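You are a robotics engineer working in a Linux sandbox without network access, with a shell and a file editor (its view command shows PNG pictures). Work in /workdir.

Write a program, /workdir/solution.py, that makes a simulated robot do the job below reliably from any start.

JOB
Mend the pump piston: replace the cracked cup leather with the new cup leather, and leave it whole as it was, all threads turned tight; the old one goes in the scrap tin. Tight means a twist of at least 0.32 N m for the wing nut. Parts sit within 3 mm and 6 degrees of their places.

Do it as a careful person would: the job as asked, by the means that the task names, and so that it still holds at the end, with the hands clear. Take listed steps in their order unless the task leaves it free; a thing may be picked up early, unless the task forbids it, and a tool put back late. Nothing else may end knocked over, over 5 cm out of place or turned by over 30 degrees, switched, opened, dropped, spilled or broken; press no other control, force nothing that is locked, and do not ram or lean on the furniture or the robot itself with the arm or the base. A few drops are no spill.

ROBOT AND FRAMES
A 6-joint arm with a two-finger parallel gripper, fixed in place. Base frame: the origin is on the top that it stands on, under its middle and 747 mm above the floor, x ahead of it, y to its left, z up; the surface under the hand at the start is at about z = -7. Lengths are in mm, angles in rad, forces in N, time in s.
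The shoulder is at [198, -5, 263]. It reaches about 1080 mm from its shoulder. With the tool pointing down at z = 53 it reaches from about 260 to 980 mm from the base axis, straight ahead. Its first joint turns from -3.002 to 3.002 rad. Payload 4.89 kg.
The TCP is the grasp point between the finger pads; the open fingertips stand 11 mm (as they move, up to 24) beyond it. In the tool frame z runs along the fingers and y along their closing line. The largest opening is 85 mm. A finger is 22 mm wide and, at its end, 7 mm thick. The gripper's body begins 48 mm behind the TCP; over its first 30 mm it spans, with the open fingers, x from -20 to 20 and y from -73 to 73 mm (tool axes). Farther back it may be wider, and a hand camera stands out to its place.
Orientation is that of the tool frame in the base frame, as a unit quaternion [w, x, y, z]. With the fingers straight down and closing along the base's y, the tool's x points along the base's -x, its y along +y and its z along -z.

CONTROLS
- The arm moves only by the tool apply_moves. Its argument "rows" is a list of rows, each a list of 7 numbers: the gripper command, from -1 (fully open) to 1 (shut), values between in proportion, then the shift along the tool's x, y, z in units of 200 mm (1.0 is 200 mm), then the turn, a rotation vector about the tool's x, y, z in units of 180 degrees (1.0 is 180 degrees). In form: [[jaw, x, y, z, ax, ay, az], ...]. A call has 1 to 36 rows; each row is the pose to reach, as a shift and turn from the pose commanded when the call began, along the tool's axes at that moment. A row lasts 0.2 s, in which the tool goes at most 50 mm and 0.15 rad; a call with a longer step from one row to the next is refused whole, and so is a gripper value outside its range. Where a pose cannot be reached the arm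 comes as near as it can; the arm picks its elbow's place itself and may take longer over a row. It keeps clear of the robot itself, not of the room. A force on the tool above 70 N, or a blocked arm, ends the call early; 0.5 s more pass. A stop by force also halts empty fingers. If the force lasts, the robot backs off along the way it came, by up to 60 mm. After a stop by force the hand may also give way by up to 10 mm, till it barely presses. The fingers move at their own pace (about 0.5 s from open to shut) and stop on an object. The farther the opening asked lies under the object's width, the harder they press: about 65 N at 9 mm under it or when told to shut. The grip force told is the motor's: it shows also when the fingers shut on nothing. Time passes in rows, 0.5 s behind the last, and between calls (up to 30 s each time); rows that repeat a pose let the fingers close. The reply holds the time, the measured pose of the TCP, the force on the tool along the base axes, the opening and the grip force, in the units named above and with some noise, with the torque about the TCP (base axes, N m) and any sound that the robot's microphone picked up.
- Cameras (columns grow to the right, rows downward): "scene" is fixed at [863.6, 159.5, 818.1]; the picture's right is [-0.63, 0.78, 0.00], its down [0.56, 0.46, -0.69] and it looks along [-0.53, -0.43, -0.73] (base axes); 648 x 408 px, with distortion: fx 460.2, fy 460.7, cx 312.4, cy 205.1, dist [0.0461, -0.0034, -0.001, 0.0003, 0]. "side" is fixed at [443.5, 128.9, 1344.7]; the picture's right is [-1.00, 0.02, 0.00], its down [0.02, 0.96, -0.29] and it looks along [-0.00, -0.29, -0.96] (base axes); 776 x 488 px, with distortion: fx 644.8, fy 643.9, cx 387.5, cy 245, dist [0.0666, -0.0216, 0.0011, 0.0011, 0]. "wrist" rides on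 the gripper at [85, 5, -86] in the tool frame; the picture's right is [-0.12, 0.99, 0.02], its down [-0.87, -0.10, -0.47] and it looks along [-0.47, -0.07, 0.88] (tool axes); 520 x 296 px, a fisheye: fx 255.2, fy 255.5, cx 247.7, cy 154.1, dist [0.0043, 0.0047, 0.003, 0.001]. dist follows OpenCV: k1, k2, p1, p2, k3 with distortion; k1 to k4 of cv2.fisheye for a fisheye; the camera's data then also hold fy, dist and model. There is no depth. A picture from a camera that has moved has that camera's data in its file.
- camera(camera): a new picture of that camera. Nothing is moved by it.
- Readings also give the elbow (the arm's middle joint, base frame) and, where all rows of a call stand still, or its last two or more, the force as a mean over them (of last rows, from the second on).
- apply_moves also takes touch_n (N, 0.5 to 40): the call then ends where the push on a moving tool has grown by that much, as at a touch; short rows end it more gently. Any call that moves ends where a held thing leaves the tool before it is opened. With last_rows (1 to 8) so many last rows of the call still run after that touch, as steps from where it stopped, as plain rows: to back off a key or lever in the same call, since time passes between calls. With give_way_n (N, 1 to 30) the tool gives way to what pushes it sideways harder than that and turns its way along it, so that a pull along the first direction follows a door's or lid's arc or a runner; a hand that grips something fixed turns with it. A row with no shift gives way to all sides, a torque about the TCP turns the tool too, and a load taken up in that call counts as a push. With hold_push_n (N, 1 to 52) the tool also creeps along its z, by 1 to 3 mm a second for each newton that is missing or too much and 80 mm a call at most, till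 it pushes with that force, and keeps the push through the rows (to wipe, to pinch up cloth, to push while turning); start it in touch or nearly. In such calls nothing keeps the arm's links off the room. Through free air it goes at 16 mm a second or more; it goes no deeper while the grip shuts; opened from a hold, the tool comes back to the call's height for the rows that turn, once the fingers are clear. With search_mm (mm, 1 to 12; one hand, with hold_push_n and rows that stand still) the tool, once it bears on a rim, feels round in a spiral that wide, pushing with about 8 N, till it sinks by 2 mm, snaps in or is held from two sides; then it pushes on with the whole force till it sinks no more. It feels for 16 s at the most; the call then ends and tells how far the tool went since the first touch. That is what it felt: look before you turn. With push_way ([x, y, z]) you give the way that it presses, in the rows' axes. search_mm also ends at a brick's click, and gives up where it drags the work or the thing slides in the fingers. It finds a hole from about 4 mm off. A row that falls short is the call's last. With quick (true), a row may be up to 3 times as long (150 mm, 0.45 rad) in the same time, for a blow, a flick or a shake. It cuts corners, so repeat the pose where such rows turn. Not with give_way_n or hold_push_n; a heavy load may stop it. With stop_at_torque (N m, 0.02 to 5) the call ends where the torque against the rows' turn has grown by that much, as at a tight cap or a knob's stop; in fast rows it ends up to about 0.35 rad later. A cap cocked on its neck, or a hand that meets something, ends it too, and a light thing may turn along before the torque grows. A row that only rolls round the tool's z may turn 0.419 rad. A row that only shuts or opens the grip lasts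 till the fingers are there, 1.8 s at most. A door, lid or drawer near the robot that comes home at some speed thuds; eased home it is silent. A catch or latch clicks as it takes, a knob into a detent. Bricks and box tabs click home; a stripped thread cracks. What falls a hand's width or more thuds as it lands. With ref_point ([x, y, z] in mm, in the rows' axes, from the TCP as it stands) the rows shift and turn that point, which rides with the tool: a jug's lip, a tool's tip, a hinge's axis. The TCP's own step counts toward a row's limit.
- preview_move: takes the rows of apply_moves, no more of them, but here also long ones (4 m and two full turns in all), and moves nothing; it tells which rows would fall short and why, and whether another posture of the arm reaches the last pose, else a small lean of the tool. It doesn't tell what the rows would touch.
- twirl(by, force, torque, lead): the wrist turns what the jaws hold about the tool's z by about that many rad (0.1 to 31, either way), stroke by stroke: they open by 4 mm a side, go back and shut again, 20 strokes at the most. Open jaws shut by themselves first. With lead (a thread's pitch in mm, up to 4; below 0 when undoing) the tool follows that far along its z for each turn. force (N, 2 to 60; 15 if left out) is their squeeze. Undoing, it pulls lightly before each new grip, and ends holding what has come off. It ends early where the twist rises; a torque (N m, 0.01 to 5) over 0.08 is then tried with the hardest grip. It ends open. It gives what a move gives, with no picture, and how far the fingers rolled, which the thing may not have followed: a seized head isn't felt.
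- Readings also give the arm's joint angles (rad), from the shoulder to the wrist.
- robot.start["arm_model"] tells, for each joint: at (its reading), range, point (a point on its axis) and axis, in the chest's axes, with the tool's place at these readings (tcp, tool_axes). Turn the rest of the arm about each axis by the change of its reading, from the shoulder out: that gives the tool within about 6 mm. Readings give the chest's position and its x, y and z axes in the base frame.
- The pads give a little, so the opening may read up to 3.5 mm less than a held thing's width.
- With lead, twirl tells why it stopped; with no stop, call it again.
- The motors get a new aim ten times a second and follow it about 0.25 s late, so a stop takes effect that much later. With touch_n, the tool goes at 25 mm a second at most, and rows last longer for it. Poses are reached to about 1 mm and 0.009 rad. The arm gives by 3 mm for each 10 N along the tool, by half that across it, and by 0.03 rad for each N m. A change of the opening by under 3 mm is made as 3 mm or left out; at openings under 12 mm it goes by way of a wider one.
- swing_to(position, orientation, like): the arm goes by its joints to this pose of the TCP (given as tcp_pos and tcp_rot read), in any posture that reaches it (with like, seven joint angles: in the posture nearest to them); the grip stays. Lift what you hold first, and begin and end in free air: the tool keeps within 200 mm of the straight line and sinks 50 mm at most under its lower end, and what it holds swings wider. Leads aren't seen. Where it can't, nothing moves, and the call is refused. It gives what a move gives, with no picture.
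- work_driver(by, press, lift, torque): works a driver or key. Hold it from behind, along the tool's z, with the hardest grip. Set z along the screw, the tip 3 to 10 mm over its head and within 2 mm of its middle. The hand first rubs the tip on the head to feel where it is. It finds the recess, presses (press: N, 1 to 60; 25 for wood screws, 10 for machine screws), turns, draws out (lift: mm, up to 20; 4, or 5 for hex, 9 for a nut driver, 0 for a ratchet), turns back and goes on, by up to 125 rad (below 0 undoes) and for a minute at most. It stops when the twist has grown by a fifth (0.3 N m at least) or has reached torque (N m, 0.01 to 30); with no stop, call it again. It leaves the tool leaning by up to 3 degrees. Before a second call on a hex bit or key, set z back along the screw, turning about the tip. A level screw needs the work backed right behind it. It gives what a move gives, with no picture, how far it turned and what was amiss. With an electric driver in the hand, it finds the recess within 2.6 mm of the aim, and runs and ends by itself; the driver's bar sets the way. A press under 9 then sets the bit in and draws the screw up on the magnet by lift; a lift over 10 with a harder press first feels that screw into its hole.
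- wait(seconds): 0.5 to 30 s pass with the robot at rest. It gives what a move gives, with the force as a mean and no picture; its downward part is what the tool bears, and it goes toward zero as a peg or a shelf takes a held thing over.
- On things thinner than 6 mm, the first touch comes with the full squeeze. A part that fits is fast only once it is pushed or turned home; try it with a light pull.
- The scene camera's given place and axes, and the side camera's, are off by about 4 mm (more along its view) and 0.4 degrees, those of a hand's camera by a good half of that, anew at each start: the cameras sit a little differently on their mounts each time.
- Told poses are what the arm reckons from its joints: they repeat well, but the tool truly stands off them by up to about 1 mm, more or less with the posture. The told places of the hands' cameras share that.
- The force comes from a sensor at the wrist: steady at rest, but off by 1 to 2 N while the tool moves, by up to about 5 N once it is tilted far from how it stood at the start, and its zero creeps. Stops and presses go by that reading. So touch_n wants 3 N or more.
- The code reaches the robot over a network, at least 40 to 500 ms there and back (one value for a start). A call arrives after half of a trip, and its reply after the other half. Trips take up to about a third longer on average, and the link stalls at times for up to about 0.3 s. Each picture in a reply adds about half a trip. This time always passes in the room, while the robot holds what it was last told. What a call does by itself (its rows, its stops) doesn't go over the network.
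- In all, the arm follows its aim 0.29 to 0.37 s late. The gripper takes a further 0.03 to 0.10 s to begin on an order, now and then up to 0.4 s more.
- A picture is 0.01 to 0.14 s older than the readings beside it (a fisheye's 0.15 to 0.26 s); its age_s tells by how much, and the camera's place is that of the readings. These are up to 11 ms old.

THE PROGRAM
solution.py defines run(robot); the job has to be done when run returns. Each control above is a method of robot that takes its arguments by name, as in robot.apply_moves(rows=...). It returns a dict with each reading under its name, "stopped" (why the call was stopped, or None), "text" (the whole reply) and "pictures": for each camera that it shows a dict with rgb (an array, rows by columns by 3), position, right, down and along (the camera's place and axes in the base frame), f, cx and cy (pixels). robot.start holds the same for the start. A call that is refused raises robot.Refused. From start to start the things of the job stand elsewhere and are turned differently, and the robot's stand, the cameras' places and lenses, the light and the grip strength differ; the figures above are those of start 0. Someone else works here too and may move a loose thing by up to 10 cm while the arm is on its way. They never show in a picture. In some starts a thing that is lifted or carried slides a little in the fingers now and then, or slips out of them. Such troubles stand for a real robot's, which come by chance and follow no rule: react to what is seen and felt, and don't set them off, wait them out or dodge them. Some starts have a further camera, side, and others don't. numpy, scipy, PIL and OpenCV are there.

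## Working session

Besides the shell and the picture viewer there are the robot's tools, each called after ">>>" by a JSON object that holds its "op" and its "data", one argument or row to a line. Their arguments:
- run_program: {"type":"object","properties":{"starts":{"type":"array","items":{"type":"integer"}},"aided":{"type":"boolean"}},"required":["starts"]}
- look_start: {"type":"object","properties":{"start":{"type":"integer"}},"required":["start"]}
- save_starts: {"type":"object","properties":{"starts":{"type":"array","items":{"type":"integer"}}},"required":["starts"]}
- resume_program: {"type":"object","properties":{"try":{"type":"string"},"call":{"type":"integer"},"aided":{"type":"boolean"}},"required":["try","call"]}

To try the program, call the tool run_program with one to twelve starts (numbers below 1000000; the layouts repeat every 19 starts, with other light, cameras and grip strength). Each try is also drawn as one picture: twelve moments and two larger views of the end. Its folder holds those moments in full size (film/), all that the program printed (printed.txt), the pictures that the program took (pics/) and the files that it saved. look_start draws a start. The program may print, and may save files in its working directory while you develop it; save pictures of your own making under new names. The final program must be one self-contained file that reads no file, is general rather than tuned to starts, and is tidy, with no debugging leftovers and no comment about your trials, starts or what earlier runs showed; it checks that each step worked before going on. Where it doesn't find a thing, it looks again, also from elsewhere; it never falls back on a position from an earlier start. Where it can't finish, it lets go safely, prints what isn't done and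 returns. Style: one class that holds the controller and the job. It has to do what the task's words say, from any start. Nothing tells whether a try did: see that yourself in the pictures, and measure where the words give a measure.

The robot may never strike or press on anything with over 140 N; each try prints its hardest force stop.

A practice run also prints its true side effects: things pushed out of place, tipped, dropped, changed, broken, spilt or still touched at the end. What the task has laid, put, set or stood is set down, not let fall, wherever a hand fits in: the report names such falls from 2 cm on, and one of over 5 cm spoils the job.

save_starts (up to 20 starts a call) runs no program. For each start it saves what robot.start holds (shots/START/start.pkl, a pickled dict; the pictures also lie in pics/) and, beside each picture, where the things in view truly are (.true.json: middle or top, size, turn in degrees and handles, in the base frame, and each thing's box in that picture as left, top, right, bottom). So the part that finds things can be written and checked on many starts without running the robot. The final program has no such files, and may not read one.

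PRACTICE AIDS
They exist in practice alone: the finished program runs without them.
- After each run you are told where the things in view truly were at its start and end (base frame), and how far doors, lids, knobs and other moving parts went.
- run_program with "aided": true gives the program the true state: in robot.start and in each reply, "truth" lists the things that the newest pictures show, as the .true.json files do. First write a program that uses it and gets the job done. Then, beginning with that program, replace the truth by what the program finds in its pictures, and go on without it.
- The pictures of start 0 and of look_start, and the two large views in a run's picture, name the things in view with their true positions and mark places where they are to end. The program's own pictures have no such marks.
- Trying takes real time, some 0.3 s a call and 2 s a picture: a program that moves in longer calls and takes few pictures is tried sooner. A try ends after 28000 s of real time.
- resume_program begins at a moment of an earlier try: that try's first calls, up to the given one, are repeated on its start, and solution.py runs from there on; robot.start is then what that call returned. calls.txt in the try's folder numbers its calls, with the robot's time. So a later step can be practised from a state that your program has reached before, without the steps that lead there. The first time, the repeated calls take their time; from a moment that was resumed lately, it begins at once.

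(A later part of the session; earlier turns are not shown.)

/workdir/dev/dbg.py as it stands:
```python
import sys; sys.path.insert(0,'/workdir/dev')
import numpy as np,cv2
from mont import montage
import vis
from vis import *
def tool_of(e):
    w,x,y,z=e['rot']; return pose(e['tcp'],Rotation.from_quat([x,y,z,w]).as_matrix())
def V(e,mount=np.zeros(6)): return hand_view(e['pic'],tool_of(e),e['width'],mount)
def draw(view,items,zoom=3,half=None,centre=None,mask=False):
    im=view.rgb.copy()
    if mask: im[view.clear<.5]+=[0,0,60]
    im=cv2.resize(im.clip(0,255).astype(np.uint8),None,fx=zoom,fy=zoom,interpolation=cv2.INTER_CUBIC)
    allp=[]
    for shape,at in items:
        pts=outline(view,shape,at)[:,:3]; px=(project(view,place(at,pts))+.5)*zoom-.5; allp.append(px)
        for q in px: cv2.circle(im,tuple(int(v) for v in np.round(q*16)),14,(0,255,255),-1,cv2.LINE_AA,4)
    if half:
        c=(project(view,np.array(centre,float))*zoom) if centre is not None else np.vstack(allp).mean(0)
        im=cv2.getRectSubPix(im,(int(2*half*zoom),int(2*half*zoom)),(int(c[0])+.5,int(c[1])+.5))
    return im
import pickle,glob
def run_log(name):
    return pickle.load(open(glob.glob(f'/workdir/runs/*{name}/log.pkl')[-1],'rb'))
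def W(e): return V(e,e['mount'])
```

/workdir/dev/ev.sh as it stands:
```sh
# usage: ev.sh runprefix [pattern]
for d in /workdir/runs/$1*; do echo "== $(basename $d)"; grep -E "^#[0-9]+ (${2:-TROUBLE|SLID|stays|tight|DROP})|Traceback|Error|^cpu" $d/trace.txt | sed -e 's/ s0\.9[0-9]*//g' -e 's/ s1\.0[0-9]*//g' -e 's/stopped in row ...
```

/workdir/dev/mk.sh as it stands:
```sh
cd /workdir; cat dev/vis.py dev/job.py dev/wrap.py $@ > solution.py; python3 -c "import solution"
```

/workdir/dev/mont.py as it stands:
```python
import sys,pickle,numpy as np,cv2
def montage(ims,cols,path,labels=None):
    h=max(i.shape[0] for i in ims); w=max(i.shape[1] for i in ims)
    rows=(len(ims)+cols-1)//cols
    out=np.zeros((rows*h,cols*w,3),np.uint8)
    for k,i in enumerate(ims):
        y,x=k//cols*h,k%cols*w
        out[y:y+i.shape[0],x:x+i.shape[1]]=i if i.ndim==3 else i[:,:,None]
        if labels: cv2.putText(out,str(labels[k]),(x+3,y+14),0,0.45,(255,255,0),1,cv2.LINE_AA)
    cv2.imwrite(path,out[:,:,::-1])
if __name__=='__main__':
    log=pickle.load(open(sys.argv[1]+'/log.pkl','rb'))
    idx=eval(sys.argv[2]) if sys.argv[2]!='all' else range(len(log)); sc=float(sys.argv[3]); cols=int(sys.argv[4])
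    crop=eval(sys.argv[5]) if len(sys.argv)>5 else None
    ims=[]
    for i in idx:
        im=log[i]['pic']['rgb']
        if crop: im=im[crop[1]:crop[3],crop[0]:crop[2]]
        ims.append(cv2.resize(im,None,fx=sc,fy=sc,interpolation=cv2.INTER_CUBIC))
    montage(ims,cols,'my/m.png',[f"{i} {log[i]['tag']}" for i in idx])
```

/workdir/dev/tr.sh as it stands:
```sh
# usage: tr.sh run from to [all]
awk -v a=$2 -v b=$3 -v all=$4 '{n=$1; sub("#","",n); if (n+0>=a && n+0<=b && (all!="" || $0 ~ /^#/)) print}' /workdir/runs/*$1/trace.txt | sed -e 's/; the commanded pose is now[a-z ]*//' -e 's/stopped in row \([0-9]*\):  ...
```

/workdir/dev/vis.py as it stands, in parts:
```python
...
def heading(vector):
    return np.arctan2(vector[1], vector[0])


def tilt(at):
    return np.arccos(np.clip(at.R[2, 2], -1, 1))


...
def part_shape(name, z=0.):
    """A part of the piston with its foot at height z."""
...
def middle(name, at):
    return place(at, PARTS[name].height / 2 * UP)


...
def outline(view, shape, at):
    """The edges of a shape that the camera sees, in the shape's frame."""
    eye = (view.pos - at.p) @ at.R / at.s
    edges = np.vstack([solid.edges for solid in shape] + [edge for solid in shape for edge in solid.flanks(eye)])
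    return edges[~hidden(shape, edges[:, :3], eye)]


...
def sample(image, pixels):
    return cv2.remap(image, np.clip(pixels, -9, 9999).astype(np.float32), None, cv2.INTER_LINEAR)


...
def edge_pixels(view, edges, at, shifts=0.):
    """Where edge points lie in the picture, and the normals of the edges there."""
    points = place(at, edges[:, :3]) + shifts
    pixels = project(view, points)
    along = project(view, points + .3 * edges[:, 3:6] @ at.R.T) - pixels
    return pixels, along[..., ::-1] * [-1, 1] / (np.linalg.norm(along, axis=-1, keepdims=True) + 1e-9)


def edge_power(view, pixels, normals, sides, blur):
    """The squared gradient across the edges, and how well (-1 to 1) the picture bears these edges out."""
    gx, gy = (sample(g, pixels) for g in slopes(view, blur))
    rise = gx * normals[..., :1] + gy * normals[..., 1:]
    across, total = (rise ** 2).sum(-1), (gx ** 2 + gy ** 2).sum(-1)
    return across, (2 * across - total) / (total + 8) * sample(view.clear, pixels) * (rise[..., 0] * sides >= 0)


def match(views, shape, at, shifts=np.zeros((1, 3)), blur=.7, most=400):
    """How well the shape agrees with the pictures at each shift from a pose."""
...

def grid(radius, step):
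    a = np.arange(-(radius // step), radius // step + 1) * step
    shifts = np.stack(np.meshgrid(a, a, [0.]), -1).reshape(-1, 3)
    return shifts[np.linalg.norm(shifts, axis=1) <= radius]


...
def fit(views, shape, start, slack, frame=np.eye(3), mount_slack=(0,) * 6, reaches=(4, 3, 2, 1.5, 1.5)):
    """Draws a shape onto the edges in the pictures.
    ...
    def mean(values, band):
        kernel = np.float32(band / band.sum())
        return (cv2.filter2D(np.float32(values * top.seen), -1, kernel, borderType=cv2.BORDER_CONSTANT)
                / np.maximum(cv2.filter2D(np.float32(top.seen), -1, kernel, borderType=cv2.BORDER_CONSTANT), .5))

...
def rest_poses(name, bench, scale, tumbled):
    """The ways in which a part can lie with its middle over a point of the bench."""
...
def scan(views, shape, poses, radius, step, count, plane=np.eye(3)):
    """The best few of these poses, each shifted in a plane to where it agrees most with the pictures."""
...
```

>>> {"op": "run_program", "data": {
  "starts": [95,96,97,98],
  "aided": true
}}

```text
start 95: the program ran to its end; ended at 1157 s after 566 calls; force stops 0; side effects: none; picture: runs/032_start95/film.png
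truly, at the start (base frame, mm): piston jig middle [516.0, -309.0, 70.0], turned 141.0 degrees; piston plate middle [516.0, -309.0, 74.0], turned 141.0 degrees; cup leather middle [686.0, -249.0, 10.0], turned 169.0 degrees; brass spreader middle [516.0, -309.0, 95.0], turned 141.0 degrees; valve cage middle [516.0, -309.0, 122.0], turned 141.0 degrees; wing nut middle [516.0, -309.0, 149.0], turned 141.0 degrees; cracked cup leather middle [516.0, -309.0, 86.0], turned 141.0 degrees; scrap tin top [289.0, -255.0, -3.0], turned 163.0 degrees; scrap tin middle [289.0, -255.0, 8.0], turned 163.0 degrees
truly, at the end (base frame, mm): piston jig middle [511.0, -313.0, 70.0], turned 140.0 degrees; piston plate middle [512.0, -312.0, 74.0], turned 140.0 degrees; cup leather middle [512.0, -312.0, 86.0], turned 165.0 degrees; brass spreader middle [512.0, -312.0, 95.0], turned 140.0 degrees; valve cage middle [511.0, -312.0, 122.0], turned -13.0 degrees; wing nut middle [511.0, -313.0, 149.0], turned -47.0 degrees; cracked cup leather middle [288.0, -258.0, 5.0], turned -10.0 degrees; scrap tin top [289.0, -255.0, -3.0], turned 163.0 degrees; pump piston leaflet middle [324.0, -544.0, 137.0], turned -175.0 degrees; spares board middle [729.0, -259.0, -2.0], turned -150.0 degrees; scrap tin middle [289.0, -255.0, 8.0], turned 163.0 degrees; frog game leaflet middle [803.0, -514.0, 137.0], turned -174.0 degrees

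start 96: the program ran to its end; ended at 776 s after 344 calls; force stops 0; side effects: none; picture: runs/032_start96/film.png
truly, at the start (base frame, mm): piston jig middle [414.0, -192.0, 68.0], turned -69.0 degrees; piston plate middle [414.0, -192.0, 71.0], turned -69.0 degrees; cup leather middle [329.0, 123.0, 8.0], turned 133.0 degrees; brass spreader middle [414.0, -192.0, 93.0], turned -69.0 degrees; valve cage middle [414.0, -192.0, 120.0], turned -69.0 degrees; wing nut middle [414.0, -192.0, 147.0], turned -69.0 degrees; cracked cup leather middle [414.0, -192.0, 84.0], turned -69.0 degrees; scrap tin top [643.0, -302.0, -5.0], turned -70.0 degrees; frog game leaflet middle [547.0, 302.0, 122.0], turned -48.0 degrees; spares board middle [333.0, 86.0, -4.0], turned -41.0 degrees
truly, at the end (base frame, mm): piston jig middle [414.0, -192.0, 68.0], turned -69.0 degrees; piston plate middle [414.0, -192.0, 71.0], turned -69.0 degrees; cup leather middle [329.0, 123.0, 8.0], turned 133.0 degrees; brass spreader middle [414.0, -192.0, 93.0], turned -69.0 degrees; valve cage middle [265.0, -274.0, 6.0], turned -27.0 degrees; wing nut middle [573.0, -118.0, 4.0], turned 117.0 degrees; cracked cup leather middle [414.0, -192.0, 84.0], turned -69.0 degrees; scrap tin top [643.0, -302.0, -5.0], turned -70.0 degrees
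truly, parts that move: bicycle front wheel turns from 0 (shut) to 360 (open) degrees: 0 at the start, 0 to 0 on the way, 0 at the end
Stopped: stopped in row 3: the held thing left the tool; the commanded pose is now the measured one. Not done: take the valve cage off; take the spreader off; put the old leather in the scrap tin; put the new leather on; put the spreader on; put the valve cage on; put the wing nut on; tighten the wing nut.

start 97: the program ran to its end; ended at 1150 s after 564 calls; force stops 0; side effects: none; picture: runs/032_start97/film.png
truly, at the start (base frame, mm): piston jig middle [519.0, -301.0, 75.0], turned -137.0 degrees; piston plate middle [519.0, -301.0, 78.0], turned -137.0 degrees; cup leather middle [667.0, -183.0, 15.0], turned -128.0 degrees; brass spreader middle [519.0, -301.0, 100.0], turned -137.0 degrees; valve cage middle [519.0, -301.0, 127.0], turned -137.0 degrees; wing nut middle [519.0, -301.0, 155.0], turned -137.0 degrees; cracked cup leather middle [519.0, -301.0, 91.0], turned -137.0 degrees; scrap tin top [253.0, -238.0, 2.0], turned -163.0 degrees; spares board middle [725.0, -172.0, 2.0], turned 176.0 degrees; scrap tin middle [253.0, -238.0, 13.0], turned -163.0 degrees
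truly, at the end (base frame, mm): piston jig middle [519.0, -301.0, 75.0], turned -137.0 degrees; piston plate middle [520.0, -301.0, 78.0], turned -137.0 degrees; cup leather middle [520.0, -301.0, 91.0], turned -125.0 degrees; brass spreader middle [519.0, -302.0, 100.0], turned -111.0 degrees; valve cage middle [520.0, -301.0, 127.0], turned -12.0 degrees; wing nut middle [519.0, -301.0, 154.0], turned 158.0 degrees; cracked cup leather middle [251.0, -247.0, 10.0], turned 35.0 degrees; scrap tin top [251.0, -242.0, 2.0], turned -165.0 degrees; spares board middle [725.0, -172.0, 2.0], turned 176.0 degrees; scrap tin middle [251.0, -242.0, 13.0], turned -165.0 degrees; frog game leaflet middle [804.0, -557.0, 136.0], turned -175.0 degrees; pump piston leaflet middle [252.0, -581.0, 136.0], turned -179.0 degrees

start 98: the program ran to its end; ended at 698 s after 280 calls; force stops 0; side effects: pp cage on the floor; pp tin was pushed out of place; picture: runs/032_start98/film.png
truly, at the start (base frame, mm): piston jig middle [230.0, -489.0, 77.0], turned -165.0 degrees; piston plate middle [230.0, -489.0, 81.0], turned -165.0 degrees; cup leather middle [267.0, -243.0, 17.0], turned -55.0 degrees; brass spreader middle [230.0, -489.0, 102.0], turned -165.0 degrees; valve cage middle [230.0, -489.0, 130.0], turned -165.0 degrees; wing nut middle [230.0, -489.0, 157.0], turned -165.0 degrees; cracked cup leather middle [230.0, -489.0, 93.0], turned -165.0 degrees; scrap tin top [223.0, -736.0, 3.0], turned -118.0 degrees
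truly, at the end (base frame, mm): piston jig middle [230.0, -489.0, 77.0], turned -164.0 degrees; piston plate middle [230.0, -489.0, 81.0], turned -165.0 degrees; cup leather middle [267.0, -243.0, 17.0], turned -55.0 degrees; brass spreader middle [230.0, -490.0, 102.0], turned -165.0 degrees; valve cage middle [-756.0, 1316.0, -722.0], turned -128.0 degrees; wing nut middle [401.0, -540.0, 12.0], turned -105.0 degrees; cracked cup leather middle [230.0, -489.0, 93.0], turned -165.0 degrees; scrap tin top [67.0, -800.0, 3.0], turned -93.0 degrees; frog game leaflet middle [603.0, -211.0, 130.0], turned -92.0 degrees; spares board middle [253.0, -277.0, 4.0], turned -67.0 degrees
Stopped: the valve cage is not in the fingers. Not done: take the valve cage off; take the spreader off; put the old leather in the scrap tin; put the new leather on; put the spreader on; put the valve cage on; put the wing nut on; tighten the wing nut.
```

```bash
cd /workdir; W=150 sh dev/ev.sh 032 "DROPPED|TROUBLE [^d]"
```

```text
== 032_start95
#82 DROPPED wing nut | wing nut [436 -230] z-12 y-92 t120
#147 DROPPED valve cage | valve cage [662 -166] z-7 y48 t90
#213 DROPPED spreader | spreader [516 -310] z82 y141 t0
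#254 DROPPED old leather | old leather [516 -310] z79 y141 t0
#309 DROPPED new leather | new leather [686 -250] z2 y168 t0
cpu 125
== 032_start96
#85 DROPPED wing nut | wing nut [435 -251] z5 y147 t0
#114 TROUBLE the fingers met something over the wing nut wing nut | wing nut [435 -251] z5 y147 t0
#146 TROUBLE the wing nut is not in the fingers wing nut | wing nut [572 -119] z37 y57 t1
#186 DROPPED valve cage | valve cage [303 -263] z-9 y-91 t90
#219 TROUBLE the arm fell short valve cage | valve cage [303 -263] z-9 y-91 t90
#247 TROUBLE the arm fell short valve cage | valve cage [303 -263] z-9 y-91 t90
#275 TROUBLE the arm fell short valve cage | valve cage [303 -263] z-9 y-91 t90
#307 TROUBLE the arm fell short valve cage | valve cage [303 -263] z-9 y-91 t90
#340 TROUBLE the held thing left the tool; the commanded pose is now the measured one valve cage | valve cage [265 -274] z-9 y-27 t0
cpu 95
Stopped: stopped in row 3: the held thing left the tool; the commanded pose is now the measured one. Not done: take the valve cage off; take the spreader off; put the old leather in the scrap tin; put the new leather on; put the spreader on; put the valve cage on; put the wing nut on; tighten the wing nut.
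== 032_start97
#71 DROPPED wing nut | wing nut [473 -53] z-3 y119 t90
#133 DROPPED valve cage | valve cage [414 -207] z-5 y29 t90
#188 DROPPED spreader | spreader [519 -301] z87 y-137 t0
#220 TROUBLE the held thing left the tool; the commanded pose is now the measured one spreader | spreader [519 -301] z87 y-137 t0
#257 DROPPED old leather | old leather [519 -301] z83 y-137 t0
#278 TROUBLE the fingers met something over the old leather old leather | old leather [519 -301] z83 y-137 t0
#295 TROUBLE the fingers met something over the old leather old leather | old leather [519 -301] z83 y-137 t0
#346 DROPPED new leather | new leather [667 -183] z7 y-128 t0
cpu 119
== 032_start98
#77 DROPPED wing nut | wing nut [136 -600] z-1 y37 t0
#141 DROPPED valve cage | valve cage [-320 1180] z-747 y-66 t90
#165 TROUBLE the arm fell short valve cage | valve cage [-756 1316] z-747 y-128 t90
#210 TROUBLE the fingers met something over the valve cage valve cage | valve cage [-756 1316] z-747 y-128 t90
#232 TROUBLE the valve cage is not in the fingers valve cage | valve cage [-756 1316] z-747 y-128 t90
#258 TROUBLE the valve cage is not in the fingers valve cage | valve cage [-756 1316] z-747 y-128 t90
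#276 TROUBLE the valve cage is not in the fingers valve cage | valve cage [-756 1316] z-747 y-128 t90
cpu 110
Stopped: the valve cage is not in the fingers. Not done: take the valve cage off; take the spreader off; put the old leather in the scrap tin; put the new leather on; put the spreader on; put the valve cage on; put the wing nut on; tighten the wing nut.
```

```bash
cd /workdir && W=130 sh dev/tr.sh 032_start95 209 214 all; W=150 sh dev/tr.sh 032_start95 80 200 | grep -v "see jig"; echo; W=150 sh dev/tr.sh 032_start96 85 344 | grep -v "see jig"
```

```text
   209 t438 check_leather_stays r2 p[515.5 -310.9 172.0] y-41.3 j-0.12 F[-0.10 0.10 -3.70] T[0.04 -0.06 -0.01] w45.2 g78  
#210 held spreader <[0.12 0.19 39.1] y-1.5 t179.8> 0.83 [-0.45 0.19 0.88] | spreader [516 -310] z82 y141 t0
#210 stays 44.2 16.7
   211 t440 clear_rod r1 p[515.6 -310.7 199.6] y-41.3 j-0.12 F[0.00 -0.10 -3.40] T[0.04 0.01 0.00] w45.2 g78  
#211 DROP spreader [409.3 -158.1 201.6 -0.72 0.00] | spreader [516 -310] z82 y141 t0
   212 t444 drop r12 p[391.9 -134.3 201.2] y-41.2 j-0.05 F[-0.31 0.47 -0.42] T[-0.01 0.01 -0.01] w70.3 g0  heard: thud
   213 t445 drop r3 p[391.9 -134.3 201.2] y-41.2 j-0.05 F[0.07 0.12 -0.29] T[-0.01 0.00 -0.02] w34.6 g0  
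#213 DROPPED spreader | spreader [516 -310] z82 y141 t0
#213 TROUBLE dropped spreader | spreader [516 -310] z82 y141 t0
   214 t446 let_go r2 p[391.9 -134.3 201.2] y-41.2 j-0.05 F[0.08 0.12 -0.28] T[0.00 0.03 -0.01] w34.6 g0  
#80 DROP wing nut [448.5 -196.0 201.6 0.62 0.00] | wing nut [516 -309] z161 y16 t1
#82 DROPPED wing nut | wing nut [436 -230] z-12 y-92 t120
#82 TROUBLE dropped wing nut | wing nut [436 -230] z-12 y-92 t120
#99 see part wing nut <[439.2 -208.8 3.26] y118.5 t91.2 sc0.21> False [0.10 0.09 0.06] | wing nut [436 -230] z-12 y-92 t120
#112 see part wing nut <[445.8 -230.7 9.55] y-91.9 t121.9 sc0.51> False [0.15 0.16 0.15] | wing nut [436 -230] z-12 y-92 t120
#112 grip wing nut [423.0 -229.8 19.9 -0.03 -0.50] 1.63 0.00 | wing nut [436 -230] z-12 y-92 t120
#115 closed wing nut <[-15.2 0.00 19.2] y-89.7 t86.8> | wing nut [436 -230] z-12 y-92 t120
#118 SLID 0.09 0.58
#118 held wing nut <[-16.9 -0.13 24.6] y-90.6 t82.7> 0.58 [-1.69 -0.13 5.36] | wing nut [590 -158] z39 y-62 t17
#119 set down wing nut True -0.37 8.84 1.30 | wing nut [594 -156] z-2 y-62 t17
#125 see part wing nut <[602.1 -151.9 -7.60] y117.3 t0.1 sc0.68> False [0.25 0.22 0.17] | wing nut [602 -152] z-7 y-62 t0
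#125 grip wing nut [602.1 -151.9 22.6 0.48 0.00] 0.00 0.00 | wing nut [602 -152] z-7 y-62 t0
#128 closed wing nut <[0.09 0.00 30.2] y89.8 t179.8> | wing nut [602 -152] z-7 y-62 t0
#131 held wing nut <[0.39 -0.00 29.9] y90.2 t179.3> 0.87 [0.30 -0.00 -0.28] | wing nut [597 -154] z40 y-62 t0
#132 set down wing nut True -1.96 21.0 0.00 | wing nut [597 -154] z-7 y-62 t0
#134 STEP 3 take the valve cage off
#144 closed valve cage <[0.47 0.00 30.7] y-76.5 t179.8> | valve cage [515 -309] z108 y140 t0
#145 DROP valve cage [514.0 -235.1 201.6 -1.83 0.00] | valve cage [515 -309] z161 y140 t0
#147 DROPPED valve cage | valve cage [662 -166] z-7 y48 t90
#147 TROUBLE dropped valve cage | valve cage [662 -166] z-7 y48 t90
#163 see part valve cage <[543.5 -205.6 13.0] y3.7 t92.7 sc0.22> False [0.06 0.08] | valve cage [662 -166] z-7 y48 t90
#176 see part valve cage <[650.9 -156.0 11.0] y48.8 t90.8 sc0.60> True [0.16 0.22] | valve cage [662 -166] z-7 y48 t90
#176 grip valve cage [659.4 -163.5 24.6 -0.72 -0.50] 1.06 0.00 | valve cage [662 -166] z-7 y48 t90
#179 closed valve cage <[-7.96 0.00 20.0] y89.9 t119.4> | valve cage [661 -166] z-7 y48 t90
#182 held valve cage <[-7.80 -0.07 21.5] y89.9 t119.0> 0.91 [0.15 -0.07 1.49] | valve cage [691 -145] z40 y-11 t179
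#183 set down valve cage True 10.6 1.24 1.06 | valve cage [691 -147] z6 y-11 t180
#189 see part valve cage <[692.9 -146.2 -7.52] y-0.0 t2.0 sc0.79> True [0.19 0.26] | valve cage [692 -147] z-7 y-9 t180
#189 grip valve cage [692.9 -146.2 23.0 0.59 0.00] 0.00 0.00 | valve cage [692 -147] z-7 y-9 t180
#192 closed valve cage <[-0.50 0.00 30.9] y-146.1 t179.9> | valve cage [692 -147] z-7 y-9 t180
#195 held valve cage <[0.49 0.15 32.1] y-146.1 t179.5> 0.90 [0.99 0.15 1.15] | valve cage [690 -146] z40 y-9 t180
#196 set down valve cage True -3.59 23.2 0.00 | valve cage [691 -145] z-7 y-9 t180
#198 STEP 4 take the spreader off

#85 DROPPED wing nut | wing nut [435 -251] z5 y147 t0
#85 TROUBLE dropped wing nut | wing nut [435 -251] z5 y147 t0
#100 see part wing nut <[449.1 -261.4 0.26] y-25.8 t91.6 sc0.25> False [0.17 0.07 0.09] | wing nut [435 -251] z5 y147 t0
#112 see part wing nut <[435.1 -249.3 4.24] y146.4 t1.1 sc0.68> True [0.22 0.18 0.20] | wing nut [435 -251] z5 y147 t0
#112 grip wing nut [433.8 -251.2 35.9 0.99 -0.50] -0.50 6134.5 | wing nut [435 -251] z5 y147 t0
#114 TROUBLE the fingers met something over the wing nut wing nut | wing nut [435 -251] z5 y147 t0
#129 see part wing nut <[435.3 -249.2 4.73] y146.5 t1.3 sc0.68> True [0.21 0.21 0.16] | wing nut [435 -251] z5 y146 t0
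#129 grip wing nut [434.0 -251.2 36.4 0.99 -0.50] -0.50 6261.7 | wing nut [435 -251] z5 y146 t0
#132 closed wing nut <[12.1 0.00 29.4] y90.3 t151.7> | wing nut [434 -250] z5 y147 t1
#135 held wing nut <[12.2 0.01 29.3] y90.2 t152.4> 0.75 [0.08 0.01 -0.14] | wing nut [573 -117] z35 y56 t1
#136 set down wing nut True -0.45 18.1 -0.48 | wing nut [573 -118] z-9 y56 t1
#142 see part wing nut <[572.7 -117.1 -8.65] y56.2 t0.0 sc0.71> False [0.22 0.17 0.19] | wing nut [573 -118] z-9 y56 t0
#142 grip wing nut [572.7 -117.1 21.6 -0.59 0.00] 0.00 0.00 | wing nut [573 -118] z-9 y56 t0
#145 closed wing nut <[0.40 0.00 30.1] y90.4 t179.7> | wing nut [572 -119] z-9 y57 t1
#146 TROUBLE the wing nut is not in the fingers wing nut | wing nut [572 -119] z37 y57 t1
#149 held wing nut <[1.48 0.15 31.3] y89.7 t179.5> 0.72 [1.08 0.15 1.11] | wing nut [574 -118] z34 y117 t0
#150 set down wing nut True 1.18 22.3 0.00 | wing nut [575 -117] z-9 y117 t0
#165 see part wing nut <[574.8 -116.2 -8.51] y116.1 t0.3 sc0.74> False [0.23 0.18 0.15] | wing nut [575 -117] z-9 y117 t0
#165 grip wing nut [574.8 -116.2 21.7 0.46 0.00] 0.00 0.00 | wing nut [575 -117] z-9 y117 t0
#168 closed wing nut <[-0.65 0.00 30.6] y90.4 t179.8> | wing nut [575 -118] z-9 y117 t0
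#171 held wing nut <[-0.55 -0.03 30.7] y90.4 t179.3> 0.75 [0.09 -0.03 0.09] | wing nut [573 -118] z36 y117 t0
#172 set down wing nut True -0.83 21.8 0.00 | wing nut [573 -118] z-9 y117 t0
#174 STEP 3 take the valve cage off
#183 closed valve cage <[1.65 0.00 31.2] y-24.5 t179.8> | valve cage [415 -192] z105 y-69 t0
#184 DROP valve cage [401.0 -249.0 199.2 -1.46 0.00] | valve cage [415 -192] z159 y-69 t0
#186 DROPPED valve cage | valve cage [303 -263] z-9 y-91 t90
#186 TROUBLE dropped valve cage | valve cage [303 -263] z-9 y-91 t90
#202 see part valve cage <[389.0 -256.6 5.05] y110.5 t90.3 sc0.41> True [0.12 0.22] | valve cage [303 -263] z-9 y-91 t90
#206 see part valve cage <[377.8 -228.5 9.17] y109.9 t86.4 sc0.43> True [0.08 0.19] | valve cage [303 -263] z-9 y-91 t90
#210 see part valve cage <[369.1 -207.3 9.97] y110.3 t82.6 sc0.39> True [0.09 0.10] | valve cage [303 -263] z-9 y-91 t90
#219 TROUBLE the arm fell short valve cage | valve cage [303 -263] z-9 y-91 t90
#234 see part valve cage <[387.8 -256.9 5.79] y108.1 t88.1 sc0.45> True [0.11 0.20] | valve cage [303 -263] z-9 y-91 t90
#238 see part valve cage <[372.6 -227.2 20.1] y110.3 t85.8 sc0.33> True [0.10 0.04] | valve cage [303 -263] z-9 y-91 t90
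#247 TROUBLE the arm fell short valve cage | valve cage [303 -263] z-9 y-91 t90
#262 see part valve cage <[387.5 -257.2 6.05] y108.6 t87.9 sc0.46> True [0.11 0.19] | valve cage [303 -263] z-9 y-91 t90
#266 see part valve cage <[433.7 -228.9 7.77] y20.4 t95.2 sc0.31> True [0.08 0.10] | valve cage [303 -263] z-9 y-91 t90
#275 TROUBLE the arm fell short valve cage | valve cage [303 -263] z-9 y-91 t90
#290 see part valve cage <[415.9 -238.5 10.9] y17.1 t91.5 sc0.27> True [0.11 0.19] | valve cage [303 -263] z-9 y-91 t90
#302 see part valve cage <[862.8 277.6 9.56] y143.7 t87.2 sc0.08> True [0.04 0.04] | valve cage [303 -263] z-9 y-91 t90
#306 see part valve cage <[308.5 -245.4 19.2] y2.6 t86.6 sc0.46> True [0.17 0.18] | valve cage [303 -263] z-9 y-91 t90
#306 grip valve cage [309.1 -256.7 33.8 -1.52 -0.50] 1.13 1460.1 | valve cage [303 -263] z-9 y-91 t90
#307 TROUBLE the arm fell short valve cage | valve cage [303 -263] z-9 y-91 t90
#322 see part valve cage <[288.7 -262.0 8.84] y88.2 t90.6 sc0.44> True [0.19 0.20] | valve cage [303 -263] z-9 y-91 t90
#322 grip valve cage [305.9 -262.5 22.4 -3.17 -0.50] 1.08 1128.8 | valve cage [303 -263] z-9 y-91 t90
#325 closed valve cage <[-7.71 0.00 20.2] y-89.8 t118.3> | valve cage [303 -262] z-9 y101 t90
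#329 held valve cage <[-7.19 -0.09 20.0] y-89.8 t119.4> 0.95 [0.52 -0.09 -0.19] | valve cage [258 -271] z37 y-32 t1
#330 set down valve cage True 4.27 0.06 1.06 | valve cage [258 -271] z-4 y-32 t0
#336 see part valve cage <[259.6 -270.9 -8.79] y-0.0 t0.6 sc0.77> True [0.20 0.28] | valve cage [260 -272] z-9 y-32 t0
#336 grip valve cage [259.6 -270.9 21.7 -1.86 0.00] 0.00 0.00 | valve cage [260 -272] z-9 y-32 t0
#339 closed valve cage <[-0.39 0.00 30.3] y73.2 t179.8> | valve cage [259 -271] z-9 y-32 t1
#340 TROUBLE stopped in row 3: the held thing left the tool| valve cage [265 -274] z-9 y-27 t0
```

```bash
cd /workdir && W=150 sh dev/tr.sh 032_start96 217 219 all;  W=150 sh dev/tr.sh 032_start96 145 147 all; W=150 sh dev/tr.sh 032_start96 307 307 all; echo; W=150 sh dev/tr.sh 032_start98 141 280 | grep -v "see jig" | cut -d'|' -f1;  W=150 sh dev/tr.sh 032_start98 163 165 all; echo; W=150 sh dev/tr.sh 032_start97 71 400 | grep -E "see part|grip|set down|TROUBLE"
```

```text
   217 t496 travel r7 p[415.1 -192.4 400.5] y67.6 j-2.01 F[0.32 -0.38 -0.57] T[0.01 0.04 0.00] w85.2 g0  
   219 t505 travel r28 p[879.8 163.0 397.5] y9.4 j-0.13 F[-0.20 -0.40 -0.10] T[0.03 -0.06 -0.02] w85.2 g0  out of reach, approached as far as the arm 
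#219 TROUBLE the arm fell short valve cage | valve cage [303 -263] z-9 y-91 t90
   145 t345 close r3 p[572.4 -118.4 21.5] y-33.4 j0.10 F[-0.27 -0.19 -0.12] T[-0.03 -0.13 0.00] w45.9 g71  
#145 closed wing nut <[0.40 0.00 30.1] y90.4 t179.7> | wing nut [572 -119] z-9 y57 t1
   146 t347 pick_up r3 p[572.5 -118.3 66.8] y-33.4 j0.10 F[-0.60 -0.40 -0.70] T[0.02 -0.10 -0.02] w46.5 g1  
#146 TROUBLE the wing nut is not in the fingers wing nut | wing nut [572 -119] z37 y57 t1
   147 t348 let_go r2 p[572.4 -118.2 66.5] y-33.4 j0.10 F[-0.48 -0.27 -0.82] T[0.00 -0.08 -0.02] w46.5 g72  
   307 t696 travel r19 p[308.9 -240.5 128.1] y-87.4 j0.48 F[1.10 -1.20 0.20] T[0.10 0.08 -0.08] w54.2 g0  out of reach, approached as far as the arm c
#307 TROUBLE the arm fell short valve cage | valve cage [303 -263] z-9 y-91 t90

#141 DROPPED valve cage 
#141 TROUBLE dropped valve cage 
#156 see part valve cage <[177.9 -421.2 26.9] y16.5 t89.4 sc0.18> False [0.07 0.08] 
#165 TROUBLE the arm fell short valve cage 
#180 see part valve cage <[161.5 -425.3 16.3] y14.1 t87.5 sc0.16> False [0.07 0.09] 
#192 see part valve cage <[91.1 -833.6 19.3] y87.5 t87.5 sc0.29> True [0.17 0.22] 
#196 see part valve cage <[347.9 -875.8 26.6] y88.3 t89.5 sc0.23> True [0.10 0.06] 
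#200 see part valve cage <[100.9 -778.3 17.6] y87.8 t94.5 sc0.33> True [0.14 0.19] 
#204 see part valve cage <[356.7 -798.9 23.0] y86.8 t89.0 sc0.37> True [0.15 0.17] 
#208 see part valve cage <[486.4 -123.9 22.0] y90.5 t86.6 sc0.44> True [0.17 0.29] 
#208 grip valve cage [498.2 -123.8 36.5 0.01 -0.50] 1.13 19606.2 
#210 TROUBLE the fingers met something over the valve cage valve cage 
#225 see part valve cage <[483.1 -95.1 14.4] y90.6 t85.5 sc0.51> False [0.11 0.21] 
#229 see part valve cage <[483.7 -96.6 21.6] y90.4 t88.4 sc0.47> False [0.09 0.09] 
#229 grip valve cage [495.6 -96.5 35.7 0.01 -0.50] 1.10 19391.1 
#232 closed valve cage <[-10.3 0.00 20.7] y90.0 t117.2> 
#232 TROUBLE the valve cage is not in the fingers valve cage 
#247 see part valve cage <[504.7 -95.2 28.9] y89.2 t87.9 sc0.43> True [0.18 0.22] 
#251 see part valve cage <[484.4 -85.8 15.7] y90.7 t89.1 sc0.46> False [0.10 0.08] 
#255 see part valve cage <[484.3 -87.5 14.7] y90.4 t89.1 sc0.53> False [0.08 0.05] 
#255 grip valve cage [496.2 -87.4 28.5 0.01 -0.50] 1.09 18951.7 
#258 closed valve cage <[-9.94 0.00 21.0] y90.1 t117.8> 
#258 TROUBLE the valve cage is not in the fingers valve cage 
#273 see part valve cage <[483.9 -97.2 20.8] y90.7 t88.7 sc0.55> False [0.06 0.12] 
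#273 grip valve cage [495.7 -97.1 34.8 0.01 -0.50] 1.09 19300.1 
#276 closed valve cage <[-9.90 0.00 19.7] y90.2 t117.4> 
#276 TROUBLE the valve cage is not in the fingers valve cage 
   163 t394 travel r7 p[228.2 -492.1 399.3] y29.1 j-2.01 F[0.24 0.43 -0.21] T[-0.04 -0.01 -0.01] w85.2 g0  
   165 t410 travel r23 p[319.6 -794.8 399.4] y-41.5 j-0.69 F[0.30 0.10 0.10] T[-0.01 0.03 -0.03] w85.2 g0  out of reach, approached as far as the arm 
#165 TROUBLE the arm fell short valve cage | valve cage [-756 1316] z-747 y-128 t90

#71 TROUBLE dropped wing nut | wing nut [473 -53] z-3 y119 t90
#86 see part wing nut <[516.7 -92.4 15.7] y2.5 t88.5 sc0.07> False [0.05 0.08 0.10] | wing nut [473 -53] z-3 y119 t90
#98 see part wing nut <[485.0 -47.1 7.37] y-60.9 t93.6 sc0.51> False [0.14 0.17 0.17] | wing nut [473 -53] z-3 y119 t90
#98 grip wing nut [464.0 -58.7 22.4 0.51 -0.50] 1.13 0.00 | wing nut [473 -53] z-3 y119 t90
#106 set down wing nut True 2.91 7.01 1.09 | wing nut [694 -301] z-3 y-31 t0
#112 see part wing nut <[694.6 -301.1 -3.07] y149.2 t0.2 sc0.68> False [0.24 0.23 0.14] | wing nut [694 -301] z-3 y-31 t0
#112 grip wing nut [694.6 -301.1 26.9 1.03 0.00] 0.00 0.00 | wing nut [694 -301] z-3 y-31 t0
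#119 set down wing nut True 1.81 20.3 0.00 | wing nut [694 -301] z-3 y-61 t0
#133 TROUBLE dropped valve cage | valve cage [414 -207] z-5 y29 t90
#148 see part valve cage <[402.2 -197.2 19.1] y29.6 t91.0 sc0.48> True [0.20 0.27] | valve cage [414 -207] z-5 y29 t90
#152 see part valve cage <[399.6 -198.6 21.4] y29.2 t90.3 sc0.43> True [0.23 0.29] | valve cage [414 -207] z-5 y29 t90
#152 grip valve cage [405.4 -209.0 35.0 -1.06 -0.50] 1.07 0.00 | valve cage [414 -207] z-5 y29 t90
#159 set down valve cage True 3.31 2.82 1.12 | valve cage [614 -91] z-1 y14 t180
#165 see part valve cage <[614.3 -91.5 -2.89] y0.0 t0.7 sc0.76> True [0.21 0.29] | valve cage [614 -92] z-3 y14 t180
#165 grip valve cage [614.3 -91.5 27.5 0.77 0.00] 0.00 0.00 | valve cage [614 -92] z-3 y14 t180
#172 set down valve cage True 1.18 21.4 0.00 | valve cage [614 -91] z-3 y14 t180
#188 TROUBLE dropped spreader | spreader [519 -301] z87 y-137 t0
#203 see part spreader <[483.7 -179.9 15.9] y12.2 t83.2 sc0.36> False [0.41 0.38] | spreader [519 -301] z87 y-137 t0
#215 see part spreader <[488.9 -204.4 -2.23] y0.1 t1.7 sc0.85> False [0.39 0.36] | spreader [519 -301] z87 y-137 t0
#215 grip spreader [488.9 -204.4 34.9 -1.16 0.00] 0.00 58.3 | spreader [519 -301] z87 y-137 t0
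#220 TROUBLE stopped in row 4: the held thing left the tool| spreader [519 -301] z87 y-137 t0
#236 see part spreader <[483.6 -190.9 -1.96] y0.1 t1.1 sc0.86> False [0.40 0.31] | spreader [519 -301] z87 y-137 t0
#236 grip spreader [483.6 -190.9 35.2 -0.43 0.00] 0.00 65.0 | spreader [519 -301] z87 y-137 t0
#243 set down spreader True 1.68 29.2 0.00 | spreader [519 -301] z87 y-137 t0
#257 TROUBLE dropped old leather | old leather [519 -301] z83 y-137 t0
#272 see part old leather <[249.6 -215.7 16.9] y-0.1 t176.3 sc0.58> True [0.32 0.24] | old leather [519 -301] z83 y-137 t0
#276 see part old leather <[249.7 -216.2 16.6] y0.1 t177.1 sc0.60> True [0.39 0.24] | old leather [519 -301] z83 y-137 t0
#276 grip old leather [248.9 -216.2 26.4 -2.34 0.00] 0.00 0.00 | old leather [519 -301] z83 y-137 t0
#278 TROUBLE the fingers met something over the old leather old leather | old leather [519 -301] z83 y-137 t0
#293 see part old leather <[251.2 -218.0 17.0] y0.0 t177.0 sc0.56> True [0.37 0.29] | old leather [519 -301] z83 y-137 t0
#293 grip old leather [250.4 -218.3 26.7 -3.65 0.00] 0.00 0.00 | old leather [519 -301] z83 y-137 t0
#295 TROUBLE the fingers met something over the old leather old leather | old leather [519 -301] z83 y-137 t0
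#310 see part old leather <[250.3 -217.4 18.6] y0.2 t174.8 sc0.60> True [0.41 0.22] | old leather [519 -301] z83 y-137 t0
#310 grip old leather [252.6 -220.7 25.3 -0.98 0.50] 0.59 100.0 | old leather [519 -301] z83 y-137 t0
#317 set down old leather True 2.06 10.9 0.59 | old leather [519 -301] z83 y-137 t0
#323 see part old leather <[348.0 -89.8 13.4] y-0.1 t177.4 sc0.50> True [0.42 0.25] | old leather [519 -301] z83 y-137 t0
#323 grip old leather [347.3 -90.0 23.2 0.33 0.00] 0.00 0.00 | old leather [519 -301] z83 y-137 t0
#332 set down old leather True 0.18 17.3 0.00 | old leather [519 -301] z83 y-137 t0
#340 see part new leather <[667.6 -182.7 6.76] y-90.0 t0.6 sc0.91> False [0.59 0.38] | new leather [667 -183] z7 y-128 t0
#340 grip new leather [667.6 -182.7 32.3 0.44 0.00] 0.00 0.00 | new leather [667 -183] z7 y-128 t0
#346 TROUBLE dropped new leather | new leather [667 -183] z7 y-128 t0
#357 see part new leather <[650.3 -252.3 31.3] y-176.6 t83.8 sc0.40> False [0.11 0.11] | new leather [667 -183] z7 y-128 t0
#361 see part new leather <[648.6 -211.3 26.0] y108.7 t81.0 sc0.37> False [0.13 0.22] | new leather [667 -183] z7 y-128 t0
#374 see part new leather <[534.5 -28.7 17.5] y-0.2 t172.2 sc0.60> True [0.89 0.31] | new leather [667 -183] z7 y-128 t0
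#378 see part new leather <[681.9 -172.4 6.32] y-0.1 t0.4 sc0.91> False [0.61 0.38] | new leather [667 -183] z7 y-128 t0
#378 grip new leather [681.9 -172.4 31.8 -0.37 0.00] 0.00 0.00 | new leather [667 -183] z7 y-128 t0
#397 see part spreader <[533.0 -30.3 -2.19] y0.1 t0.6 sc0.92> True [0.30 0.35] | spreader [519 -301] z87 y-137 t0
#397 grip spreader [533.0 -30.3 34.9 0.41 0.00] 0.00 0.00 | spreader [519 -301] z87 y-137 t0
```

```bash
cd /workdir && cat > dev/t16.py <<'EOF'
import sys; sys.path.insert(0,'/workdir/dev')
from dbg import *
# usage: run:n:x,y ...
ims=[]
for a in sys.argv[1:]:
    r,n,xy=a.split(':'); p=np.array([*map(float,xy.split(',')),10.])
    L=run_log(r); i=[k for k,e in enumerate(L) if e['n']==int(n)][0]
    ims.append(np.vstack([draw(W(e),[],3,45,p) for e in L[i-1:i+1]]))
cv2.imwrite('/tmp/a.png',np.hstack(ims)[...,::-1])
EOF
python3 dev/t16.py 032_start96:322:303,-263 032_start95:176:662,-166 032_start96:234:388,-257 032_start95:112:436,-230
```

```text
(no output)
```

View /tmp/a.png

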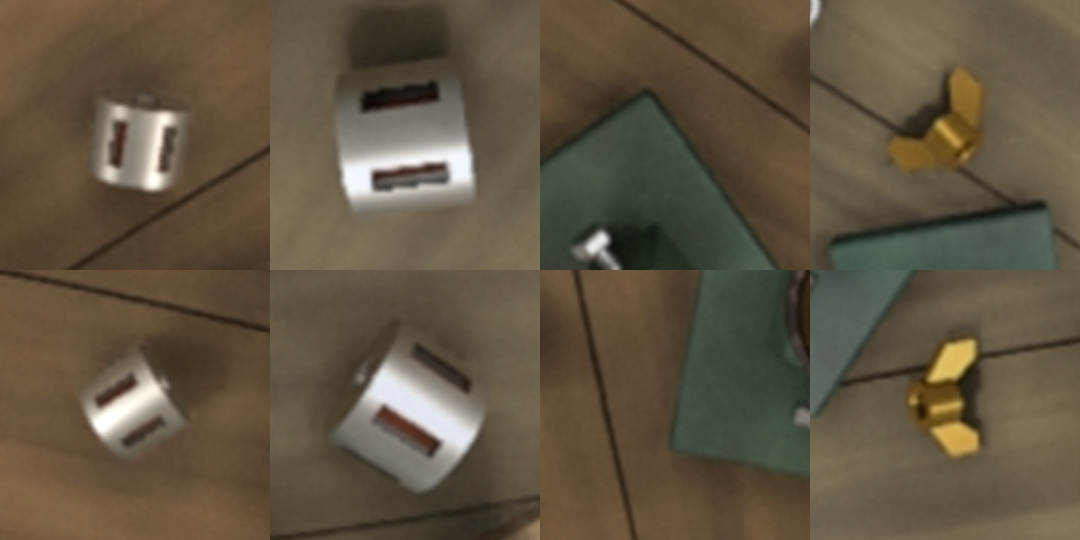

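```bash
cd /workdir && python3 - <<'EOF'
v=open('dev/vis.py').read()
v=v.replace('''def grid(radius, step):''','''def firmness(views, shape, at):
    """The agreement of those edges whose direction fares worst; straight seams and rims alone earn nothing."""
    worst = []
    for view in views:
        edges = outline(view, shape, at)
        pixels, normals = edge_pixels(view, edges, at, np.zeros((1, 1, 3)))
        agree = edge_power(view, pixels, normals, edges[:, 6], .7)[1][0]
        shares = np.cos(heading(normals[0].T) - np.arange(6)[:, None] * np.pi / 6) ** 4
        worst.append((shares @ agree / np.maximum(shares @ sample(view.clear, pixels)[0], 3.)).min())
    return np.mean(worst)


def grid(radius, step):''')
open('dev/vis.py','w').write(v)
EOF
cat > dev/t17.py <<'EOF'
import sys,re; sys.path.insert(0,'/workdir/dev')
from dbg import *
for r in sys.argv[1:]:
    L=run_log(r); d=glob.glob(f'/workdir/runs/*{r}')[-1]
    for line in open(d+'/trace.txt'):
        m=re.match(r'#(\d+) see part (.*?) <\[(.*?)\] y(\S+) t(\S+) s\S+ sc(\S+)>',line)
        if not m: continue
        n,name=int(m[1]),m[2]; p=np.array(m[3].split(),float)
        if float(m[6])<.3 or (float(m[5])<20 and float(m[6])>.65): continue
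        i=[k for k,e in enumerate(L) if e['n']==n][0]; vs=[W(e) for e in L[i-1:i+1]]; jig=L[i]['jig']
        shape=part_shape(name)
        poses=[at for z in (0,5,10) for at in rest_poses(name,np.array([*L[i]['tcp'][:2],jig.p[2]+z]),jig.s,True)]
        rough=scan(vs,shape,scan(vs,shape,poses,36,2.5,8),3,1.,5)
        fs=[fit(vs,shape,at,[3,3,3,.1,.1,.1,0]) for at in rough]
        for f in fs: f.firm=firmness(vs,shape,f)
        b=max(fs,key=lambda f:f.firm)
        print(r[-2:],n,name,middle(name,b).round(),'t%.0f sc%.2f firm%.2f'%(np.degrees(tilt(b)),b.score,b.firm),'z',int(L[i]['tcp'][2]),line.split('|')[-1].strip()[len(name):])
EOF
python3 dev/t17.py 032_start95 032_start96 032_start97 032_start98 030_start83
```

```text
95 112 wing nut [ 435. -230.    4.] t123 sc0.51 firm0.45 z 190  [436 -230] z-12 y-92 t120
95 176 valve cage [ 662. -165.   11.] t91 sc0.60 firm0.52 z 89  [662 -166] z-7 y48 t90
95 282 old leather [597. -59.   7.] t170 sc0.66 firm0.56 z 89  [516 -310] z79 y141 t0
95 334 new leather [598. -59.   5.] t172 sc0.65 firm0.55 z 89  [686 -250] z2 y168 t0
95 342 new leather [ 288. -258.    4.] t0 sc0.47 firm0.42 z 89  [686 -250] z2 y168 t0
95 346 new leather [ 272. -320.   18.] t85 sc0.30 firm-0.23 z 89  [686 -250] z2 y168 t0
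95 350 new leather [598. -60.   5.] t172 sc0.64 firm0.52 z 89  [686 -250] z2 y168 t0
96 202 valve cage [ 402. -252.    5.] t90 sc0.43 firm0.25 z 190  [303 -263] z-9 y-91 t90
96 206 valve cage [ 401. -249.   11.] t86 sc0.42 firm0.08 z 190  [303 -263] z-9 y-91 t90
96 210 valve cage [ 398. -234.   19.] t91 sc0.21 firm-0.06 z 189  [303 -263] z-9 y-91 t90
96 234 valve cage [ 401. -252.    6.] t88 sc0.45 firm0.25 z 190  [303 -263] z-9 y-91 t90
96 238 valve cage [ 435. -245.   16.] t95 sc0.27 firm-0.13 z 190  [303 -263] z-9 y-91 t90
96 262 valve cage [ 401. -253.    7.] t88 sc0.46 firm0.27 z 192  [303 -263] z-9 y-91 t90
96 266 valve cage [ 403. -251.    6.] t88 sc0.22 firm0.16 z 192  [303 -263] z-9 y-91 t90
96 306 valve cage [ 304. -261.   13.] t85 sc0.46 firm0.39 z 189  [303 -263] z-9 y-91 t90
96 322 valve cage [ 303. -263.    9.] t92 sc0.44 firm0.37 z 189  [303 -263] z-9 y-91 t90
97 98 wing nut [474. -53.   7.] t94 sc0.51 firm0.46 z 91  [473 -53] z-3 y119 t90
97 148 valve cage [ 409. -210.   19.] t91 sc0.48 firm0.39 z 198  [414 -207] z-5 y29 t90
97 152 valve cage [ 415. -206.   20.] t1 sc0.38 firm0.32 z 198  [414 -207] z-5 y29 t90
97 203 spreader [ 484. -191.   29.] t85 sc0.35 firm0.27 z 198  [519 -301] z87 y-137 t0
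97 272 old leather [ 249. -216.    9.] t176 sc0.58 firm0.50 z 90  [519 -301] z83 y-137 t0
97 276 old leather [ 249. -216.    9.] t177 sc0.60 firm0.55 z 90  [519 -301] z83 y-137 t0
97 293 old leather [ 251. -218.    9.] t177 sc0.56 firm0.53 z 91  [519 -301] z83 y-137 t0
97 310 old leather [ 251. -218.    9.] t176 sc0.58 firm0.55 z 91  [519 -301] z83 y-137 t0
97 323 old leather [348. -90.   6.] t177 sc0.50 firm0.44 z 90  [519 -301] z83 y-137 t0
97 357 new leather [ 664. -209.   27.] t85 sc0.26 firm0.04 z 198  [667 -183] z7 y-128 t0
97 361 new leather [ 656. -209.   28.] t81 sc0.38 firm0.03 z 198  [667 -183] z7 y-128 t0
97 374 new leather [534. -30.  10.] t172 sc0.60 firm0.48 z 90  [667 -183] z7 y-128 t0
98 108 wing nut [ 123. -601.   18.] t2 sc0.32 firm0.11 z 200  [124 -603] z-1 y75 t0
98 200 valve cage [ 114. -826.   22.] t95 sc0.33 firm0.09 z 92  [-756 1316] z-747 y-128 t90
98 204 valve cage [ 373. -782.   27.] t87 sc0.22 firm0.06 z 200  [-756 1316] z-747 y-128 t90
98 208 valve cage [502. -98.  27.] t91 sc0.38 firm-0.10 z 198  [-756 1316] z-747 y-128 t90
98 225 valve cage [ 522. -115.   16.] t91 sc0.32 firm0.03 z 200  [-756 1316] z-747 y-128 t90
98 229 valve cage [ 519. -112.   17.] t89 sc0.32 firm-0.07 z 199  [-756 1316] z-747 y-128 t90
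98 247 valve cage [521. -94.  29.] t89 sc0.30 firm-0.03 z 199  [-756 1316] z-747 y-128 t90
98 251 valve cage [ 529. -126.   21.] t94 sc0.37 firm-0.02 z 199  [-756 1316] z-747 y-128 t90
98 255 valve cage [530. -97.  21.] t93 sc0.30 firm-0.03 z 199  [-756 1316] z-747 y-128 t90
98 273 valve cage [528. -98.  22.] t91 sc0.26 firm-0.12 z 199  [-756 1316] z-747 y-128 t90
83 190 spreader [ 485. -102.   22.] t89 sc0.15 firm-0.02 z 89  [462 -78] z-4 y-171 t0
83 241 wing nut [ 600. -168.    7.] t1 sc0.61 firm0.50 z 89  [600 -168] z-4 y-77 t0
```

```bash
cd /workdir && W=150 sh dev/tr.sh 032_start98 77 130 | grep -v "see jig"; W=130 sh dev/tr.sh 032_start95 254 380 | grep -E "see part|grip|set down|TROUBLE|DROP" | cut -d'|' -f1; python3 dev/t16.py 032_start98:108:124,-603 032_start95:342:288,-258 032_start97:152:414,-207
```

```text
#77 DROPPED wing nut | wing nut [136 -600] z-1 y37 t0
#77 TROUBLE dropped wing nut | wing nut [136 -600] z-1 y37 t0
#92 see part wing nut <[78.3 -635.4 23.6] y89.8 t115.8 sc0.26> False [0.08 0.05 0.06] | wing nut [136 -600] z-1 y37 t0
#104 see part wing nut <[653.7 -516.6 16.4] y-7.8 t83.8 sc0.25> True [0.10 0.13 0.09] | wing nut [136 -600] z-1 y37 t0
#108 see part wing nut <[135.1 -633.5 13.2] y108.5 t90.0 sc0.40> True [0.11 0.18 0.21] | wing nut [124 -603] z-1 y75 t0
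#112 see part wing nut <[123.6 -603.0 -2.08] y75.1 t0.2 sc0.78> False [0.20 0.14 0.12] | wing nut [124 -603] z-1 y75 t0
#116 see part wing nut <[123.5 -602.9 -1.37] y75.2 t0.2 sc0.69> False [0.24 0.14 0.15] | wing nut [124 -603] z-1 y75 t0
#116 grip wing nut [123.5 -602.9 28.6 -3.40 0.00] 0.00 0.00 | wing nut [124 -603] z-1 y75 t0
#119 closed wing nut <[-0.48 0.00 30.8] y-90.1 t179.7> | wing nut [124 -604] z-1 y75 t1
#122 held wing nut <[-0.74 0.18 30.6] y-90.1 t179.5> 0.62 [-0.26 0.18 -0.14] | wing nut [346 -625] z43 y135 t1
#123 set down wing nut True 35.1 21.7 0.00 | wing nut [346 -625] z33 y135 t1
#126 held wing nut <[-0.20 -0.03 30.9] y-89.8 t179.3> 0.73 [0.54 -0.21 0.23] | wing nut [400 -539] z43 y-105 t1
#127 set down wing nut True 0.68 22.0 0.00 | wing nut [401 -540] z-1 y-105 t1
#129 STEP 3 take the valve cage off
#254 DROPPED old leather 
#254 TROUBLE dropped old leather 
#270 see part old leather <[304.3 -257.7 10.8] y-44.6 t17.4 sc0.27> True [0.38 0.24] 
#282 see part old leather <[598.3 -58.4 13.2] y-0.3 t171.9 sc0.66> True [0.91 0.37] 
#286 see part old leather <[321.4 -265.4 -3.99] y-0.0 t0.3 sc0.69> True [0.32 0.27] 
#286 grip old leather [321.4 -265.4 21.9 -0.39 0.00] 0.00 0.00 
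#295 set down old leather True -5.35 18.5 0.00 
#303 see part new leather <[686.4 -249.6 0.61] y-90.1 t0.9 sc0.79> False [0.56 0.35] 
#303 grip new leather [686.4 -249.6 26.5 0.44 0.00] 0.00 0.00 
#307 DROP new leather [658.5 -259.4 201.6 0.27 0.00] 
#309 DROPPED new leather 
#309 TROUBLE dropped new leather 
#321 see part new leather <[652.3 -242.5 29.5] y43.7 t84.2 sc0.28> False [0.58 0.36] 
#334 see part new leather <[598.3 -58.6 13.2] y-0.2 t171.9 sc0.66> True [0.92 0.37] 
#338 see part new leather <[690.2 -146.1 9.87] y0.1 t176.9 sc0.27> True [0.29 0.80] 
#342 see part new leather <[288.2 -258.2 -3.40] y-0.0 t0.4 sc0.47> True [0.33 0.20] 
#346 see part new leather <[254.5 -303.3 14.0] y-19.4 t86.0 sc0.43> True [0.10 0.09] 
#350 see part new leather <[598.7 -60.6 12.8] y0.2 t171.9 sc0.64> False [0.91 0.33] 
#354 see part new leather <[686.4 -249.3 0.86] y-45.1 t0.7 sc0.78> False [0.53 0.38] 
#354 grip new leather [686.4 -249.3 26.8 -0.92 0.00] 0.00 0.00 
```

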